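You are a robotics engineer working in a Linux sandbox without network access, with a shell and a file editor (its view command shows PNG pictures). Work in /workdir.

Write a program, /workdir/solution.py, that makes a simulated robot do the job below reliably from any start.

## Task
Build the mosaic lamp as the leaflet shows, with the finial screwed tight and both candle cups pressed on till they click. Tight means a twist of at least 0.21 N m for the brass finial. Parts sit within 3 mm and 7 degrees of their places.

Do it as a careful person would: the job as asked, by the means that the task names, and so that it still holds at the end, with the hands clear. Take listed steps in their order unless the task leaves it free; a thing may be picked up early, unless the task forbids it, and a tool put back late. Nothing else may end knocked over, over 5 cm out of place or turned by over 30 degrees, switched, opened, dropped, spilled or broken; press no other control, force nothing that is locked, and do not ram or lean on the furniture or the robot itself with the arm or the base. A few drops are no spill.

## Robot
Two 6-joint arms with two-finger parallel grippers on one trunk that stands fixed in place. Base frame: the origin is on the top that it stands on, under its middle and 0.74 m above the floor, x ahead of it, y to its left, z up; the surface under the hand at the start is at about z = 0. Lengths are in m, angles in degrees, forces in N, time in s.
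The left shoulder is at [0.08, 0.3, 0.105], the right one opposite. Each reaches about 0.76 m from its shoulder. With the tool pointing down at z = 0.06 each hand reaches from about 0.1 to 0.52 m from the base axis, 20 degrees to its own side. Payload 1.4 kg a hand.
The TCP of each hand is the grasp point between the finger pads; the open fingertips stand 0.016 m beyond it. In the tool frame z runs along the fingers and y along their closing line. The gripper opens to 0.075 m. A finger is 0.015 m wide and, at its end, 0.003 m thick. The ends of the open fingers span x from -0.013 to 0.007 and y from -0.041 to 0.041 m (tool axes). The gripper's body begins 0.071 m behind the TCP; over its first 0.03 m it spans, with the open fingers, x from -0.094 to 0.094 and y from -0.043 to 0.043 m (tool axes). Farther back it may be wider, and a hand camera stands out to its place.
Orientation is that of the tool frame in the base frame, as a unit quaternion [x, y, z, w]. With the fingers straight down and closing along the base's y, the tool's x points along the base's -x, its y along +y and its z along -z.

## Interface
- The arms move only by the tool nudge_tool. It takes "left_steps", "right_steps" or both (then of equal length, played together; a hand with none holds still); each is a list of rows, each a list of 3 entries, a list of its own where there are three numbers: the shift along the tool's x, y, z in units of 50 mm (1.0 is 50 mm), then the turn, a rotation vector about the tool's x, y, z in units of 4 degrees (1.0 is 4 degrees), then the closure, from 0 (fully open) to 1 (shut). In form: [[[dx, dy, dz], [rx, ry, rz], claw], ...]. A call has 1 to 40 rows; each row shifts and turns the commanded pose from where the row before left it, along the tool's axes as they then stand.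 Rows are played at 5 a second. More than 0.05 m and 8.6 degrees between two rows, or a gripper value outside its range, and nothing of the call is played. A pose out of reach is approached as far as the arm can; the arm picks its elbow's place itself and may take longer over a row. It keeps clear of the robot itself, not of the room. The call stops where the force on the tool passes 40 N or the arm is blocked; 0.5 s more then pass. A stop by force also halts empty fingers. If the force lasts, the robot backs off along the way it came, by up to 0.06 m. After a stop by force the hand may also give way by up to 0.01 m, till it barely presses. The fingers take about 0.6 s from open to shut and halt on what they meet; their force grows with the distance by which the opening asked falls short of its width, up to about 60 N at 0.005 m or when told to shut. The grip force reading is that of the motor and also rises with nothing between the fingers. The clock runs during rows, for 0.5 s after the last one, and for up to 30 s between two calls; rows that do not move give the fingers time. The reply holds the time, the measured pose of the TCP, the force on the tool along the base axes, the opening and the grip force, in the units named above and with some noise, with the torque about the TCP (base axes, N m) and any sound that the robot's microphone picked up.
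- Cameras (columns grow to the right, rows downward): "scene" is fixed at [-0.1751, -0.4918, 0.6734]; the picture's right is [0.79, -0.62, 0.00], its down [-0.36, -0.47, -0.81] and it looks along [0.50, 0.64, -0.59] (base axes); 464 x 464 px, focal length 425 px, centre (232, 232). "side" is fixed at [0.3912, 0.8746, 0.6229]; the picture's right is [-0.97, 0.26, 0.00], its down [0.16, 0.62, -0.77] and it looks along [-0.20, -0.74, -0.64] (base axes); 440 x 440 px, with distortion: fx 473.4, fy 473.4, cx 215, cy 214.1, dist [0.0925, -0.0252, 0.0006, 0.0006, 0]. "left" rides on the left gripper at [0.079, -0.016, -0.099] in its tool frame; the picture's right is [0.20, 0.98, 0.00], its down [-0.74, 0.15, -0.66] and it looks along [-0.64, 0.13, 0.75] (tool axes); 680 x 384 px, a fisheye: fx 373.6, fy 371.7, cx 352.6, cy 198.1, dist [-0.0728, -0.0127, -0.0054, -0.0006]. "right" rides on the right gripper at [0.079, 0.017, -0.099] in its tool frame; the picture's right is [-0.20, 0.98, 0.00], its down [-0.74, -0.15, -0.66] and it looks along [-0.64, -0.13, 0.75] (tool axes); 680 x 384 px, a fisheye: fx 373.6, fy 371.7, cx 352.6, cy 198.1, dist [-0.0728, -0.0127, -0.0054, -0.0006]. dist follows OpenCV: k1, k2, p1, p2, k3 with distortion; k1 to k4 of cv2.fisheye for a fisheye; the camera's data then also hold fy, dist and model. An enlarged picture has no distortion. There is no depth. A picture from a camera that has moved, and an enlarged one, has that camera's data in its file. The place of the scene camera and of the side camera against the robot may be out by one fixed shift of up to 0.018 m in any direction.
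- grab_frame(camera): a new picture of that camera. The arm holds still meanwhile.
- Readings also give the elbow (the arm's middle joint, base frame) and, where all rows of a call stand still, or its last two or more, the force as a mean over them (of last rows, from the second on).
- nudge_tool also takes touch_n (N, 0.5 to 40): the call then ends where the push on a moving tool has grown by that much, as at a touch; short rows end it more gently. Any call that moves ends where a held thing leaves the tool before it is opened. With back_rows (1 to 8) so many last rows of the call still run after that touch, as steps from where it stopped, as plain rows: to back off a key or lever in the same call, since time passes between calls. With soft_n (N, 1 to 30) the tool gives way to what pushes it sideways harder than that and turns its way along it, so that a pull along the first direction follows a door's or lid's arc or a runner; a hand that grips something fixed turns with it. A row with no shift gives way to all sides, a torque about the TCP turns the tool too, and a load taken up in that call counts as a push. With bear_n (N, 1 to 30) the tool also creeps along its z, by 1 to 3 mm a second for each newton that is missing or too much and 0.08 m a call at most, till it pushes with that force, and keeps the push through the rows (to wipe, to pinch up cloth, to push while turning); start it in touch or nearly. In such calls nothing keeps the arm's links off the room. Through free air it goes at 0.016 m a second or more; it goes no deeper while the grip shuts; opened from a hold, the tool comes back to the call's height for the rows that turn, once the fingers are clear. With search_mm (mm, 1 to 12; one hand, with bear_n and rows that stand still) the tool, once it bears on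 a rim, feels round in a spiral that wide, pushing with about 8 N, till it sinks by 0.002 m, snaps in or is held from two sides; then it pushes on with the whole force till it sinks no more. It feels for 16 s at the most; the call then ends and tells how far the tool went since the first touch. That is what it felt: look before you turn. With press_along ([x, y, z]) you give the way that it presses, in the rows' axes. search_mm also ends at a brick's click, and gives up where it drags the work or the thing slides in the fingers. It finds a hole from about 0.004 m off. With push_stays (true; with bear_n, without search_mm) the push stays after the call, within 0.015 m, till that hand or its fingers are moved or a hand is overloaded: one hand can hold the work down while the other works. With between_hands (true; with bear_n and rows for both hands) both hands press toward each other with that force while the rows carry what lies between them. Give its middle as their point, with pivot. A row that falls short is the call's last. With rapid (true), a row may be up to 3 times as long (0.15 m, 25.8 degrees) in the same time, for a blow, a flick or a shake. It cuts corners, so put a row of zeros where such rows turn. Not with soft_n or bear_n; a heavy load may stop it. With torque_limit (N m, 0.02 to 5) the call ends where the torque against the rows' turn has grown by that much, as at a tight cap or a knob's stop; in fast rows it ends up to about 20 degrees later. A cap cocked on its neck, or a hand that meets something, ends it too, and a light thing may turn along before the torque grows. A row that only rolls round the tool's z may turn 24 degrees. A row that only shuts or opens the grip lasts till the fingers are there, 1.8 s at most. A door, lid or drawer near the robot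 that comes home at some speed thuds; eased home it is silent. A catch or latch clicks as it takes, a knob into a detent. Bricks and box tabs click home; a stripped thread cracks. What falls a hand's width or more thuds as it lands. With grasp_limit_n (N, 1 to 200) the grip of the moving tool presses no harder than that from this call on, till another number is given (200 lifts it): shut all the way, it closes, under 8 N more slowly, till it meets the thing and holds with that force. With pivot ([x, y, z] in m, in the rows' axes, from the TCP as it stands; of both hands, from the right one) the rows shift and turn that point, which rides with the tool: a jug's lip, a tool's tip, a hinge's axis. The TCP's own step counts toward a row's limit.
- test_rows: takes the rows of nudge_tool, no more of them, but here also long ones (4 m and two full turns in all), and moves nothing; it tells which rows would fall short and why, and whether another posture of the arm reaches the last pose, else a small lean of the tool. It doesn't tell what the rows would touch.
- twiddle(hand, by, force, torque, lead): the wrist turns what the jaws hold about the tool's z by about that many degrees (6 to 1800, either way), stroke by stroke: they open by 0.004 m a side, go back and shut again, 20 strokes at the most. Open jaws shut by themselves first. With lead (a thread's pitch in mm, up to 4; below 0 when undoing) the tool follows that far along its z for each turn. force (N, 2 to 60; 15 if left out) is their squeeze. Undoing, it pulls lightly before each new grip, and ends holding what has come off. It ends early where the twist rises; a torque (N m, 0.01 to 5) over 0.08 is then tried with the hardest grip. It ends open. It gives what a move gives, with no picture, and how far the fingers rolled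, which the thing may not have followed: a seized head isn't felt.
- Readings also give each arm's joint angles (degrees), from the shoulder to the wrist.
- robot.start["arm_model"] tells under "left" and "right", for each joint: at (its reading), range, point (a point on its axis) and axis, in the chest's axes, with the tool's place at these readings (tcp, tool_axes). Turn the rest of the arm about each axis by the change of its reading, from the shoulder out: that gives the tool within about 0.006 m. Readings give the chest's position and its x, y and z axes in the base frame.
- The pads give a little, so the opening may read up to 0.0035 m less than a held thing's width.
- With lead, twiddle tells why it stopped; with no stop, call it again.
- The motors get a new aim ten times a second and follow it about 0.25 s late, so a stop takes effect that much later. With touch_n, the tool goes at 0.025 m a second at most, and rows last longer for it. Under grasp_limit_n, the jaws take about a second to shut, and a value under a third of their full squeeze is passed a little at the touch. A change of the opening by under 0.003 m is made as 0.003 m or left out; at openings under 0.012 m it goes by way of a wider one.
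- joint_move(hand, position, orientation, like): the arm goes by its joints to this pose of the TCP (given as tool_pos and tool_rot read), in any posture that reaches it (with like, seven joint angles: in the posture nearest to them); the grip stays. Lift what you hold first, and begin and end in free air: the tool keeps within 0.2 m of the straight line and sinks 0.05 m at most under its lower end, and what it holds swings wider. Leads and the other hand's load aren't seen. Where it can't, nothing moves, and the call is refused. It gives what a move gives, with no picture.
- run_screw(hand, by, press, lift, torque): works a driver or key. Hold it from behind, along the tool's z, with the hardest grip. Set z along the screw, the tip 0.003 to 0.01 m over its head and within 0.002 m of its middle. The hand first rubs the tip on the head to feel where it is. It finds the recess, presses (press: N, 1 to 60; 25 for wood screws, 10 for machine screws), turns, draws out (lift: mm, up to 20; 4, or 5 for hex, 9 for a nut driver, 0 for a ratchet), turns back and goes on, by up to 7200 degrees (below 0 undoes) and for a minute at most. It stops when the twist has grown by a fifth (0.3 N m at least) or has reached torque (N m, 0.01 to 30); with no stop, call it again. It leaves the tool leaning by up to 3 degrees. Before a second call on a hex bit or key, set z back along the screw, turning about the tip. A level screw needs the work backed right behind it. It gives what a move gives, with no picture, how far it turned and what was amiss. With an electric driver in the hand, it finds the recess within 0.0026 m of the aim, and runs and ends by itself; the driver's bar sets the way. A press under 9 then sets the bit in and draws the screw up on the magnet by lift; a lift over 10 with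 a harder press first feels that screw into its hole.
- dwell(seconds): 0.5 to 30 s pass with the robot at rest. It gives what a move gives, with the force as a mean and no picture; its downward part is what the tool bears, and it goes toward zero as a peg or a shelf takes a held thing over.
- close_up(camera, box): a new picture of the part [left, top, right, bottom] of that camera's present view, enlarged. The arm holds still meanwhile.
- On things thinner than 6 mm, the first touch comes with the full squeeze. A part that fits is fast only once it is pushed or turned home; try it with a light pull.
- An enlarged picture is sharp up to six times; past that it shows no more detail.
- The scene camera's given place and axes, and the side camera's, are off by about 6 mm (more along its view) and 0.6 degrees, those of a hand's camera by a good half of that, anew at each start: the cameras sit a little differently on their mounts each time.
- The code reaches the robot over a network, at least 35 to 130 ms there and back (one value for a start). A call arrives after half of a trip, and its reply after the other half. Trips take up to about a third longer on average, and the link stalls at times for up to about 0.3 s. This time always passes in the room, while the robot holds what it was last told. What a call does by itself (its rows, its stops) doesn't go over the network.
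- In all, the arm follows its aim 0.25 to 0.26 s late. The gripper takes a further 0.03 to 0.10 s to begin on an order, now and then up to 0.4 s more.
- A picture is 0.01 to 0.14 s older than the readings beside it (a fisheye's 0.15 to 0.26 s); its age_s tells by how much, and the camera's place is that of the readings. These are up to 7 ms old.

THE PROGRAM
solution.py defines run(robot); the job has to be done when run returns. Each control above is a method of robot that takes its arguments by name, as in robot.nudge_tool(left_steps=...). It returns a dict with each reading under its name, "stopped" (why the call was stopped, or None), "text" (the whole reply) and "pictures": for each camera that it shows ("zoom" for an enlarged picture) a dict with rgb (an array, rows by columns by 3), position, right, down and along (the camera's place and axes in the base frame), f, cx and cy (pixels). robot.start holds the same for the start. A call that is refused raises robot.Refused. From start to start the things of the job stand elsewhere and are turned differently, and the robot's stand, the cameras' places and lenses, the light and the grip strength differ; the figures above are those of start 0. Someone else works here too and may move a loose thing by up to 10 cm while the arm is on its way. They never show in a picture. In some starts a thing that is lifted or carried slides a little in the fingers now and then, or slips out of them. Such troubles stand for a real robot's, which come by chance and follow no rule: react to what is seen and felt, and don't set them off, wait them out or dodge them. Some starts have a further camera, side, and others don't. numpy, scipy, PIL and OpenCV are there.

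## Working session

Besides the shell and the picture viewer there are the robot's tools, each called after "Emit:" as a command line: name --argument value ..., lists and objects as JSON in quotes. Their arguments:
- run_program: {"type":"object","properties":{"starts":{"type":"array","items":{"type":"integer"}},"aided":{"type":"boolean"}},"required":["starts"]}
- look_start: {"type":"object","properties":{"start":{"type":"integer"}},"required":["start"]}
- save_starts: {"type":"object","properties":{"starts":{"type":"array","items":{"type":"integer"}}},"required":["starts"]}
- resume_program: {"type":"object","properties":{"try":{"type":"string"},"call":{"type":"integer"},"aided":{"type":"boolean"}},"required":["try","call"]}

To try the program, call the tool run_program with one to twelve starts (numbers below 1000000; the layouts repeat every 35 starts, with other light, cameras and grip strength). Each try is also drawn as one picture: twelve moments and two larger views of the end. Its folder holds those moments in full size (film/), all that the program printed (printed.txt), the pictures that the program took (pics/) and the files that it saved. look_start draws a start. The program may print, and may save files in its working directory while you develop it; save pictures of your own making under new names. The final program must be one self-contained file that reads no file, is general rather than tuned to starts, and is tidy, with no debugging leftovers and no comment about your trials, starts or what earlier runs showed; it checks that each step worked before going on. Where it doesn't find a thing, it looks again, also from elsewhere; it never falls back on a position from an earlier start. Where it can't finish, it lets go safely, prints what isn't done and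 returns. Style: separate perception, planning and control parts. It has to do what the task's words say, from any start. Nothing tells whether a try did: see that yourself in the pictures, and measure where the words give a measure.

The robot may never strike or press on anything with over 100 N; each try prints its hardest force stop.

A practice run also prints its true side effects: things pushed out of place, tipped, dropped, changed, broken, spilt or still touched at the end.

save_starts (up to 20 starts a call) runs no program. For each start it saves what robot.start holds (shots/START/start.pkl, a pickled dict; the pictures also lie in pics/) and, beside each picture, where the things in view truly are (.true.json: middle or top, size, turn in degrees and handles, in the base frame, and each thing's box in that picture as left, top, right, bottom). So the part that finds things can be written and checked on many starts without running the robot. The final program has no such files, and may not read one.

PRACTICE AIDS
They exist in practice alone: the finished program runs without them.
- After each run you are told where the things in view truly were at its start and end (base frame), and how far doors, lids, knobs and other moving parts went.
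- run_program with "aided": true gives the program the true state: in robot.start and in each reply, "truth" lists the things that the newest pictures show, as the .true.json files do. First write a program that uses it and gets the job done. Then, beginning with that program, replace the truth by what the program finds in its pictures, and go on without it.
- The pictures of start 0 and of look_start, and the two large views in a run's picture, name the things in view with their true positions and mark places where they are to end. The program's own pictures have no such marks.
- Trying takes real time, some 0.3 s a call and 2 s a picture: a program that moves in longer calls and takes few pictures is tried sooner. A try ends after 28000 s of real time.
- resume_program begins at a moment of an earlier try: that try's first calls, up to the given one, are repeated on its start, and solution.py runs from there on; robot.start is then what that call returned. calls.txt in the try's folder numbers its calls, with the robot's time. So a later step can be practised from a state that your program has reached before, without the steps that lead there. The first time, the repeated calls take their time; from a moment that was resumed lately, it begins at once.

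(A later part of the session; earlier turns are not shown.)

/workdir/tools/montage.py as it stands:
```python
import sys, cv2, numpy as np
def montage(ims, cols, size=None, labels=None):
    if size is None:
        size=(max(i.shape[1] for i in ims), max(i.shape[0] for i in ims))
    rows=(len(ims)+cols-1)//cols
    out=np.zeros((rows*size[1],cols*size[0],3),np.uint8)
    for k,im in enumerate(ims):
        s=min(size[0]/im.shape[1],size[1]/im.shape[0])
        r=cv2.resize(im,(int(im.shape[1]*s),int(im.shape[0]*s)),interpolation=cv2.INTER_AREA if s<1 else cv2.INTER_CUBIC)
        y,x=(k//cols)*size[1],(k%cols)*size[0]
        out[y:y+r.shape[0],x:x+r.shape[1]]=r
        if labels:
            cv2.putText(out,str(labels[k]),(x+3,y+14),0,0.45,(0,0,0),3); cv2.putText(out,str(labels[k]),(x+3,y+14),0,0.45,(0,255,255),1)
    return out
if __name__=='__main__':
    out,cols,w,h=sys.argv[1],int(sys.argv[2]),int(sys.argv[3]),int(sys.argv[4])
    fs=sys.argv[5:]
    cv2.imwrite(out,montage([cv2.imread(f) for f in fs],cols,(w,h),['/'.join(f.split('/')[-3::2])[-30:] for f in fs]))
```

View /workdir/view/m1.png

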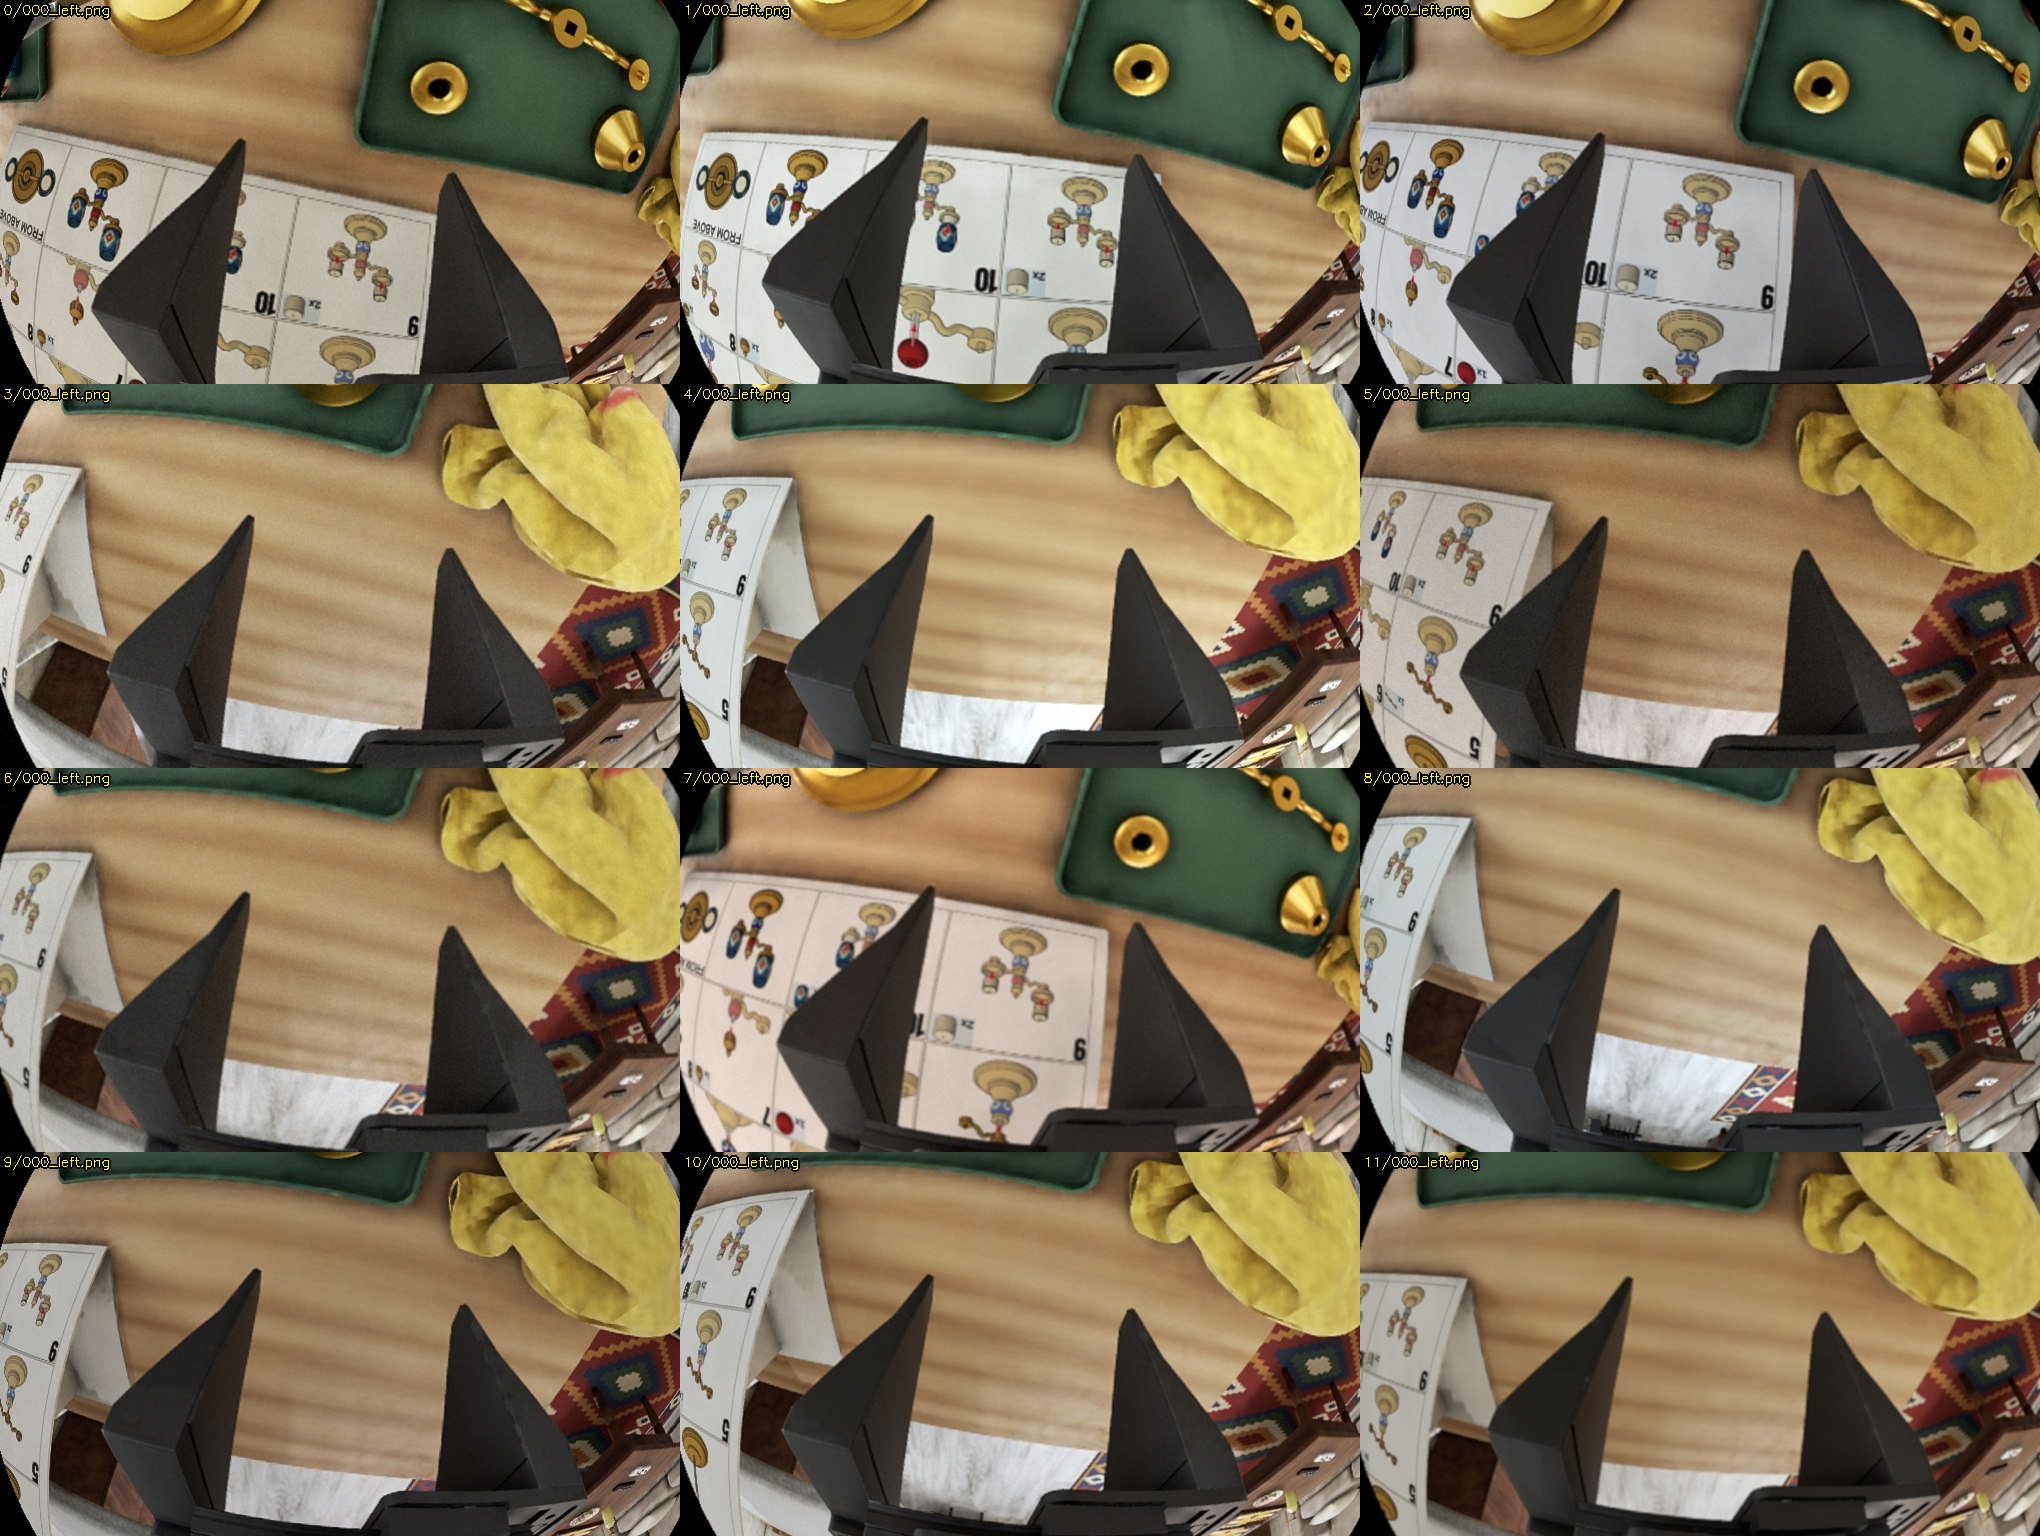

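```bash
cd /workdir; cat > solution.py <<'E'
import numpy as np, pickle
from scipy.spatial.transform import Rotation as R
def run(robot):
    r=robot.nudge_tool(left_steps=[[[0.3,0.3,-0.5],[0,0,0],0]]*6, right_steps=[[[0.6,-0.5,-0.3],[0,0,0],0]]*6)
    print(r['text']); print(r.keys(), r['pictures'].keys() if 'pictures' in r else None)
    r=robot.nudge_tool(left_steps=[[[0,0,0],[0,0,0],0]]*2)
    print(r['text'])
    r=robot.nudge_tool(left_steps=[[[0,0,0],[0,0,0],0]]*2)
    print(r['text'])
    r=robot.grab_frame(camera='scene'); print(r['text']); print(r.keys())
    r=robot.close_up(camera='scene',box=[229,95,400,275]); print(r['text']); print({k:(v.shape if k=='rgb' else v) for k,v in r['pictures']['zoom'].items()})
    r=robot.nudge_tool(left_steps=[[[0,-0.7,0],[0,0,0],0]]*6)
    print(r['text'])
    r=robot.grab_frame(camera='left')
    r=robot.nudge_tool(left_steps=[[[0,0,0],[0,-1.5,0],0]]*6)
    print(r['text'])
    r=robot.grab_frame(camera='left')
    for b in ([150,0,350,200],[300,0,500,200],[220,130,420,330]):
        r=robot.close_up(camera='left',box=b); print({k:(v.shape if k=='rgb' else v) for k,v in r['pictures']['zoom'].items()})
    for b in ([190,190,270,270],[225,280,315,370],[125,170,215,260],[280,250,330,300]):
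        r=robot.close_up(camera='scene',box=b)
    for b in ([110,160,210,260],[120,265,220,365],[130,320,230,420],[200,260,300,360],[90,120,200,200]):
        r=robot.close_up(camera='side',box=b); print({k:(v.shape if k=='rgb' else v) for k,v in r['pictures']['zoom'].items()})
    print(r.get('truth'))
E
```

```text
(no output)
```

Emit:
run_program --starts '[0]' --aided true

```text
start 0: the program ran to its end; ended at 9 s after 21 calls; force stops 0; side effects: none; picture: runs/003_start0/film.png
truly, at the start (base frame, m): brass bell middle [0.381, 0.508, 0.02], turned -87.0 degrees; blue eye bead middle [0.235, 0.42, 0.021], turned -87.0 degrees; brass collar middle [0.389, 0.348, 0.01], turned -87.0 degrees; two-armed bracket middle [0.321, 0.413, 0.016], turned -91.0 degrees; red bead middle [0.231, 0.505, 0.016], turned -87.0 degrees; votive candle middle [0.308, -0.03, 0.02], turned -90.0 degrees; mosaic shade middle [0.39, -0.03, 0.039], turned -90.0 degrees; votive candle middle [0.312, -0.099, 0.02], turned 174.0 degrees; mosaic shade middle [0.39, -0.14, 0.039], turned -90.0 degrees; brass finial middle [0.24, 0.34, 0.024], turned 93.0 degrees; candle cup middle [0.228, -0.03, 0.018], turned 90.0 degrees; candle cup middle [0.228, -0.14, 0.018], turned 90.0 degrees; orange napkin middle [0.369, -0.317, 0.018], its own corners [[0.377, -0.298, 0.001], [0.471, -0.343, 0.001], [0.281, -0.307, 0.04], [0.233, -0.303, 0.001]], 22% lying open; lamp foot middle [0.335, 0.18, 0.08], turned -90.0 degrees; green stem tray middle [0.31, 0.429, 0.007], turned -87.0 degrees; lamp leaflet middle [0.575, 0.172, 0.133], turned -94.0 degrees
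truly, at the end (base frame, m): brass bell middle [0.381, 0.508, 0.02], turned -87.0 degrees; blue eye bead middle [0.235, 0.42, 0.021], turned -87.0 degrees; brass collar middle [0.389, 0.348, 0.01], turned -87.0 degrees; two-armed bracket middle [0.321, 0.413, 0.016], turned -91.0 degrees; red bead middle [0.231, 0.505, 0.016], turned -87.0 degrees; votive candle middle [0.308, -0.03, 0.02], turned -90.0 degrees; mosaic shade middle [0.39, -0.03, 0.039], turned -90.0 degrees; votive candle middle [0.312, -0.099, 0.02], turned 174.0 degrees; mosaic shade middle [0.39, -0.14, 0.039], turned -90.0 degrees; brass finial middle [0.24, 0.34, 0.024], turned 93.0 degrees; candle cup middle [0.228, -0.03, 0.018], turned 90.0 degrees; candle cup middle [0.228, -0.14, 0.018], turned 90.0 degrees; orange napkin middle [0.369, -0.317, 0.018], its own corners [[0.377, -0.298, 0.001], [0.471, -0.343, 0.001], [0.281, -0.307, 0.04], [0.233, -0.303, 0.001]], 22% lying open; lamp foot middle [0.335, 0.18, 0.08], turned -90.0 degrees; lamp leaflet middle [0.575, 0.172, 0.133], turned -94.0 degrees; green stem tray middle [0.31, 0.429, 0.007], turned -87.0 degrees
_s': 0.082, 'rgb': (440, 440, 3)}
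[{'name': 'brass bell', 'centre': [0.381, 0.508, 0.02], 'size': [0.056, 0.056, 0.032], 'yaw': -87.0, 'tilt': 0, 'foot_top_z': [0.004, 0.036]}, {'name': 'blue eye bead', 'centre': [0.235, 0.42, 0.021], 'size': [0.041, 0.041, 0.034], 'yaw': -87.0, 'tilt': 0, 'foot_top_z': [0.004, 0.038]}, {'name': 'brass collar', 'centre': [0.389, 0.348, 0.01], 'size': [0.034, 0.034, 0.012], 'yaw': -87.0, 'tilt': 0, 'foot_top_z': [0.004, 0.016]}, {'name': 'two-armed bracket', 'centre': [0.321, 0.413, 0.016], 'size': [0.186, 0.028, 0.024], 'yaw': -91.0, 'tilt': 0, 'foot_top_z': [0.004, 0.028]}, {'name': 'red bead', 'centre': [0.231, 0.505, 0.016], 'size': [0.031, 0.031, 0.024], 'yaw': -87.0, 'tilt': 0, 'foot_top_z': [0.004, 0.028]}, {'name': 'votive candle', 'centre': [0.308, -0.03, 0.02], 'size': [0.036, 0.036, 0.032], 'yaw': -90.0, 'tilt': 0, 'foot_top_z': [0.004, 0.036]}, {'name': 'mosaic shade', 'centre': [0.39, -0.03, 0.039], 'size': [0.058, 0.055, 0.07], 'yaw': -90.0, 'tilt': 0, 'foot_top_z': [0.004, 0.074]}, {'name': 'votive candle', 'centre': [0.312, -0.099, 0.02], 'size': [0.036, 0.036, 0.032], 'yaw': 174.0, 'tilt': 0, 'foot_top_z': [0.004, 0.036]}, {'name': 'mosaic shade', 'centre': [0.39, -0.14, 0.039], 'size': [0.058, 0.055, 0.07], 'yaw': -90.0, 'tilt': 0, 'foot_top_z': [0.004, 0.074]}, {'name': 'brass finial', 'centre': [0.24, 0.34, 0.024], 'size': [0.028, 0.028, 0.039], 'yaw': 93.0, 'tilt': 0, 'foot_top_z': [0.004, 0.043]}, {'name': 'candle cup', 'centre': [0.228, -0.03, 0.018], 'size': [0.058, 0.056, 0.027], 'yaw': 90.0, 'tilt': 0, 'foot_top_z': [0.004, 0.031]}, {'name': 'candle cup', 'centre': [0.228, -0.14, 0.018], 'size': [0.058, 0.056, 0.027], 'yaw': 90.0, 'tilt': 0, 'foot_top_z': [0.004, 0.031]}, {'name': 'orange napkin', 'centre': [0.369, -0.317, 0.018], 'corners': [[0.233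, -0.303, 0.001], [0.449, -0.375, 0.015], [0.475, -0.341, 0.026], [0.295, -0.229, 0.007]], 'top_z': 0.051, 'own_corners': [[0.377, -0.298, 0.001], [0.471, -0.343, 0.001], [0.281, -0.307, 0.04], [0.233, -0.303, 0.001]], 'lies_open': 0.22}, {'name': 'lamp foot', 'centre': [0.335, 0.18, 0.08], 'size': [0.124, 0.124, 0.159], 'yaw': -90.0, 'tilt': 0, 'foot_top_z': [0.0, 0.159]}, {'name': 'lamp leaflet', 'centre': [0.575, 0.172, 0.133], 'size': [0.42, 0.193, 0.265], 'yaw': -94.0, 'tilt': 0, 'foot_top_z': [0.0, 0.265]}, {'name': 'green stem tray', 'centre': [0.31, 0.429, 0.007], 'size': [0.26, 0.25, 0.014], 'yaw': -87.0, 'tilt': 0, 'foot_top_z': [0.0, 0.014]}]
```

```bash
cd /workdir; ls runs/003_start0 runs/003_start0/*/; cat runs/003_start0/calls.txt | cut -c1-200; cut -c1-700 runs/003_start0/printed.txt
```

```text
runs/003_start0:
calls.txt
film
film.png
pics
printed.txt
solution.py

runs/003_start0/film/:
00_0s.png
01_0s.png
02_3s.png
03_3s.png
04_3s.png
05_3s.png
06_8s.png
07_8s.png
08_8s.png
09_8s.png
10_9s.png
11_9s.png

runs/003_start0/pics/:
000_left.json
000_left.png
000_right.json
000_right.png
000_scene.json
000_scene.png
000_side.json
000_side.png
004_scene.json
004_scene.png
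005_zoom.json
005_zoom.png
007_left.json
007_left.png
009_left.json
009_left.png
010_zoom.json
010_zoom.png
011_zoom.json
011_zoom.png
012_zoom.json
012_zoom.png
013_zoom.json
013_zoom.png
014_zoom.json
014_zoom.png
015_zoom.json
015_zoom.png
016_zoom.json
016_zoom.png
017_zoom.json
017_zoom.png
018_zoom.json
018_zoom.png
020_zoom.json
020_zoom.png
021_zoom.json
021_zoom.png
022_zoom.json
022_zoom.png
1 1.0 s nudge_tool
2 2.0 s nudge_tool
3 3.0 s nudge_tool
4 3.1 s grab_frame
5 3.2 s close_up
6 4.6 s nudge_tool
7 4.7 s grab_frame
8 6.8 s nudge_tool
9 6.8 s grab_frame
10 7.0 s close_up
11 7.1 s close_up
12 7.2 s close_up
13 7.5 s close_up
14 7.6 s close_up
15 7.7 s close_up
16 7.8 s close_up
17 7.9 s close_up
18 8.2 s close_up
19 8.3 s close_up
20 8.4 s close_up
21 8.5 s close_up
time: 1.0
left_tool_pos: [0.371, 0.3233, 0.1575]
left_tool_rot: [0.001, 1.0, -0.003, -0.011]
left_contact_force: [2.3, 0.7, 0.6]
left_moment: [0.0, -0.04, 0.01]
left_opening: 0.0749
left_finger_force: 0.0
left_joint angles: [-3.8, 20.7, 0.0, 72.9, 87.8, 89.8, -3.9]
left_elbow: [0.1729, 0.3081, 0.3519]
left hand out of reach, approached as far as the arm can: row 2 (row 2: joint 4 at its end (1 is at the shoulder); short by 0.007 m and 0.0 degrees)
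right_tool_pos: [0.3402, -0.3453, 0.1523]
right_tool_rot: [0.001, 1.0, 0.003, -0.012]
right_contact_force: [2.3, -0.8, 0.7]
right_moment: [-0.02, -0.04, -0.04]
right_opening: 0.0749
right_finger_force: 0.1
right_joint angles: [-8.0, 13.8, 0.0, 83.1, 84.5, 89.8, -8.0]
right_elbow: [0.142, -0.312, 0.3612]
left joints allow a turn about the tool's z of: [120.0, -130.0]
right joints allow a turn about the tool's z of: [130.0, -110.0]
chest position: [0.0001, -0.0001, 0.105]
chest axes: [[1.0, 0.0, 0.0], [0.0, 1.0, 0.0], [0.0, 0.0, 1.0]]
dict_keys(['stopped', 'text', 'time', 'left_tool_pos', 'left_tool_rot', 'left_contact_force', 'left_moment', 'left_opening', 'left_finger_force', 'left_joint angles', 'left_elbow', 'left hand out of reach, approached as far as the arm can', 'right_tool_pos', 'right_tool_rot', 'right_contact_force', 'right_moment', 'right_opening', 'right_finger_force', 'right_joint angles', 'right_elbow', "left joints allow a turn about the tool's z of", "right joints allow a turn about the tool's z of", 'chest position', 'chest axes', 'truth', 'pictures']) dict_keys([])
time: 2.0
left_tool_pos: [0.3712, 0.3236, 0.1586]
left_tool_rot: [0.0, 1.0, -0.003, -0.009]
left_contact_force: [0.7, 0.2, 0.1]
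left_mean force: [1.11, -0.17, 0.64]
left_moment: [-0.03, -0.01, 0.02]
left_opening: 0.0749
left_finger_force: 0.1
left_joint angles: [-3.9, 20.4, 0.0, 72.9, 87.7, 89.8, -3.9]
left_elbow: [0.172, 0.308, 0.352]
right_tool_pos: [0.34, -0.3453, 0.1522]
right_tool_rot: [0.001, 1.0, 0.003, -0.013]
right_contact_force: [0.3, 0.0, 0.2]
right_mean force: [0.65, -0.07, 0.24]
right_moment: [-0.03, -0.02, -0.02]
right_opening: 0.0749
right_finger_force: 0.1
right_joint angles: [-8.1, 13.8, 0.0, 83.1, 84.6, 89.8, -8.0]
right_elbow: [0.142, -0.312, 0.3612]
left joints allow a turn about the tool's z of: [120.0, -130.0]
chest position: [0.0001, -0.0001, 0.105]
chest axes: [[1.0, 0.0, 0.0], [0.0, 1.0, 0.0], [0.0, 0.0, 1.0]]
time: 3.0
left_tool_pos: [0.3712, 0.3237, 0.1586]
left_tool_rot: [0.0, 1.0, -0.003, -0.009]
left_contact_force: [0.0, 0.3, -0.3]
left_mean force: [0.44, -0.26, 0.14]
left_moment: [0.02, 0.01, 0.03]
left_opening: 0.0749
left_finger_force: 0.1
left_joint angles: [-3.9, 20.4, 0.0, 72.9, 87.7, 89.8, -3.9]
left_elbow: [0.172, 0.308, 0.352]
right_tool_pos: [0.34, -0.3453, 0.1522]
right_tool_rot: [0.001, 1.0, 0.003, -0.013]
right_contact_force: [1.8, 0.2, 0.3]
right_mean force: [0.78, 0.34, 0.08]
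right_moment: [-0.01, 0.0, 0.0]
right_opening: 0.0749
right_finger_force: 0.1
right_joint angles: [-8.1, 13.8, 0.0, 83.1, 84.6, 89.8, -8.0]
right_elbow: [0.142, -0.312, 0.3612]
left joints allow a turn about the tool's z of: [120.0, -130.0]
chest position: [0.0001, -0.0001, 0.105]
chest axes: [[1.0, 0.0, 0.0], [0.0, 1.0, 0.0], [0.0, 0.0, 1.0]]
taken
dict_keys(['stopped', 'text', 'taken', 'truth', 'pictures'])
2.58 times; it has an f, cx and cy of its own
{'position': array([-0.1751, -0.4918,  0.6734]), 'right': array([ 0.7883, -0.6153,  0.    ]), 'down': array([-0.3635, -0.4658, -0.8068]), 'along': array([ 0.4964,  0.636 , -0.5908]), 'f': 1094.6, 'cx': 19.3, 'cy': 353.2, 'age_s': 0.115, 'rgb': (464, 464, 3)}
time: 4.6
left_tool_pos: [0.3693, 0.1964, 0.1583]
left_tool_rot: [0.002, 1.0, -0.003, -0.003]
left_contact_force: [0.1, -0.2, 1.3]
left_moment: [-0.01, 0.0, -0.01]
left_opening: 0.0749
left_finger_force: 0.1
left_joint angles: [16.1, 22.6, 0.0, 69.8, 87.8, 89.5, 16.0]
left_elbow: [0.177, 0.266, 0.349]
left hand out of reach, approached as far as the arm can: row 4 (row 4: joint 4 at its end (1 is at the shoulder); short by 0.012 m and 0.0 degrees)
right_tool_pos: [0.3399, -0.3454, 0.1522]
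right_tool_rot: [0.001, 1.0, 0.003, -0.013]
right_contact_force: [1.3, 0.0, -0.2]
right_moment: [-0.01, -0.04, -0.01]
right_opening: 0.0749
right_finger_force: 0.1
right_joint angles: [-8.1, 13.8, 0.0, 83.1, 84.6, 89.8, -8.0]
right_elbow: [0.142, -0.312, 0.3612]
left joints allow a turn about the tool's z of: [140.0, -100.0]
chest position: [0.0001, -0.0001, 0.105]
chest axes: [[1.0, 0.0, 0.0], [0.0, 1.0, 0.0], [0.0, 0.0, 1.0]]
time: 6.8
left_tool_pos: [0.3687, 0.1952, 0.1584]
left_tool_rot: [0.0, 0.953, -0.004, 0.304]
left_contact_force: [3.1, -0.7, 2.1]
left_moment: [0.01, 0.07, -0.01]
left_opening: 0.0749
left_finger_force: 0.0
left_joint angles: [22.6, -9.5, 0.0, 109.6, 46.5, 102.4, 18.9]
left_elbow: [0.038, 0.3091, 0.3651]
right_tool_pos: [0.3399, -0.3454, 0.1522]
right_tool_rot: [0.001, 1.0, 0.003, -0.013]
right_contact_force: [0.8, 0.2, 0.7]
right_moment: [0.03, -0.03, 0.01]
right_opening: 0.0749
right_finger_force: 0.1
right_joint angles: [-8.1, 13.8, 0.0, 83.1, 84.6, 89.9, -8.0]
right_elbow: [0.142, -0.312, 0.3612]
left joints allow a turn about the tool's z of: [140.0, -100.0]
chest position: [0.0001, -0.0001, 0.105]
chest axes: [[1.0, 0.0, 0.0], [0.0, 1.0, 0.0], [0.0, 0.0, 1.0]]
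{'position': array([0.2475, 0.1803, 0.1938]), 'right': array([-0.1637,  0.9785, -0.126 ]), 'down': array([0.2214, 0.161 , 0.9618]), 'along': array([ 0.9613,  0.1296, -0.243 ]), 'f': 928.1, 'cx': 686.5, 'cy': 674.5, 'age_s': 0.162, 'rgb': (680, 680, 3)}
{'position': array([0.2475, 0.1803, 0.1938]), 'right': array([-0.1638,  0.9784, -0.1261]), 'down': array([0.2216, 0.1611, 0.9617]), 'along': array([ 0.9612,  0.1296, -0.2432]), 'f': 1018.1, 'cx': 172.7, 'cy': 674.4, 'age_s': 0.181, 'rgb': (680, 680, 3)}
{'position': array([0.2475, 0.1803, 0.1938]), 'right': array([-0.1638,  0.9784, -0.1261]), 'down': array([0.2217, 0.1611, 0.9617]), 'along': array([ 0.9612,  0.1296, -0.2432]), 'f': 1145.2, 'cx': 457.0, 'cy': 224.5, 'age_s': 0.178, 'rgb': (680, 680, 3)}
{'position': array([0.3912, 0.8746, 0.6229]), 'right': array([-0.966 ,  0.2585,  0.    ]), 'down': array([ 0.1649,  0.6161, -0.7702]), 'along': array([-0.1991, -0.744 , -0.6378]), 'f': 2085.1, 'cx': 461.2, 'cy': 237.8, 'age_s': 0.094, 'rgb': (440, 440, 3)}
{'position': array([0.3912, 0.8746, 0.6229]), 'right': array([-0.966 ,  0.2585,  0.    ]), 'down': array([ 0.1649,  0.6161, -0.7702]), 'along': array([-0.1991, -0.744 , -0.6378]), 'f': 2091.8, 'cx': 417.8, 'cy': -222.3, 'age_s': 0.1, 'rgb': (440, 440, 3)}
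{'position': array([0.3912, 0.8746, 0.6229]), 'right': array([-0.966 ,  0.2585,  0.    ]), 'down': array([ 0.1649,  0.6161, -0.7702]), 'along': array([-0.1991, -0.744 , -0.6378]), 'f': 2096.9, 'cx': 373.8, 'cy': -461.1, 'age_s': 0.1, 'rgb': (440, 440, 3)}
{'position': array([0.3912, 0.8746, 0.6229]), 'right': array([-0.966 ,  0.2585,  0.    ]), 'down': array([ 0.1649,  0.6161, -0.7702]), 'along': array([-0.1991, -0.744 , -0.6378]), 'f': 2090.1, 'cx': 66.1, 'cy': -200.2, 'age_s': 0.099, 'rgb': (440, 440, 3)}
{'position': array([0.3912, 0.8746, 0.6229]), 'right': array([-0.966 ,  0.2585,  0.    ]), 'down': array([ 0.1649,  0.6161, -0.7702]), 'along': array([-0.1991, -0.744 , -0.6378]), 'f': 1906.6, 'cx': 500.3, 'cy': 436.9, 'age_s': 0.082, 'rgb': (440, 440, 3)}
[{'name': 'brass bell', 'centre': [0.381, 0.508, 0.02], 'size': [0.056, 0.056, 0.032], 'yaw': -87.0, 'tilt': 0, 'foot_top_z': [0.004, 0.036]}, {'name': 'blue eye bead', 'centre': [0.235, 0.42, 0.021], 'size': [0.041, 0.041, 0.034], 'yaw': -87.0, 'tilt': 0, 'foot_top_z': [0.004, 0.038]}, {'name': 'brass collar', 'centre': [0.389, 0.348, 0.01], 'size': [0.034, 0.034, 0.012], 'yaw': -87.0, 'tilt': 0, 'foot_top_z': [0.004, 0.016]}, {'name': 'two-armed bracket', 'centre': [0.321, 0.413, 0.016], 'size': [0.186, 0.028, 0.024], 'yaw': -91.0, 'tilt': 0, 'foot_top_z': [0.004, 0.028]}, {'name': 'red bead', 'centre': [0.231, 0.505, 0.016], 'size': [0.031, 0.031, 0.024], 'yaw': -87.0, 'tilt': 0, 'foot_to
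```

View /workdir/runs/003_start0/film.png

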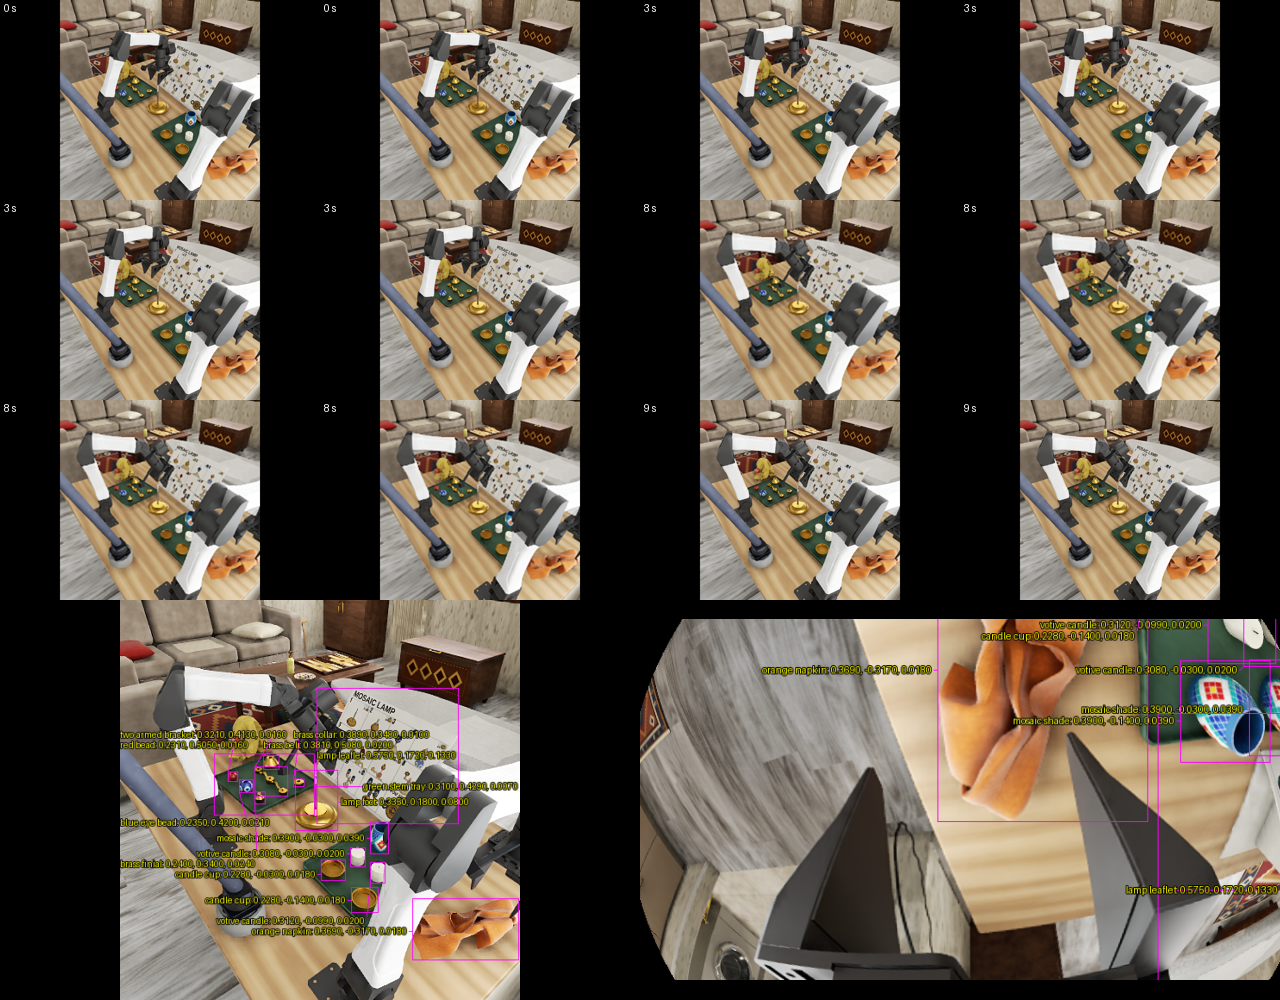

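```bash
cd /workdir; P=runs/003_start0/pics; python3 - <<'E'
import cv2,sys
sys.path.insert(0,'tools')
from montage import montage
P='runs/003_start0/pics/'
ims=[cv2.imread(P+f)[::-1,::-1].copy() for f in ('009_left.png','010_zoom.png','011_zoom.png','012_zoom.png')]+[cv2.imread(P+'005_zoom.png'),cv2.imread(P+'007_left.png')]
cv2.imwrite('view/m1.png',montage(ims,3,(680,680)))
E
python3 tools/montage.py view/m2.png 3 600 600 $P/01[3-8]_zoom.png $P/02?_zoom.png
```

```text
(no output)
```

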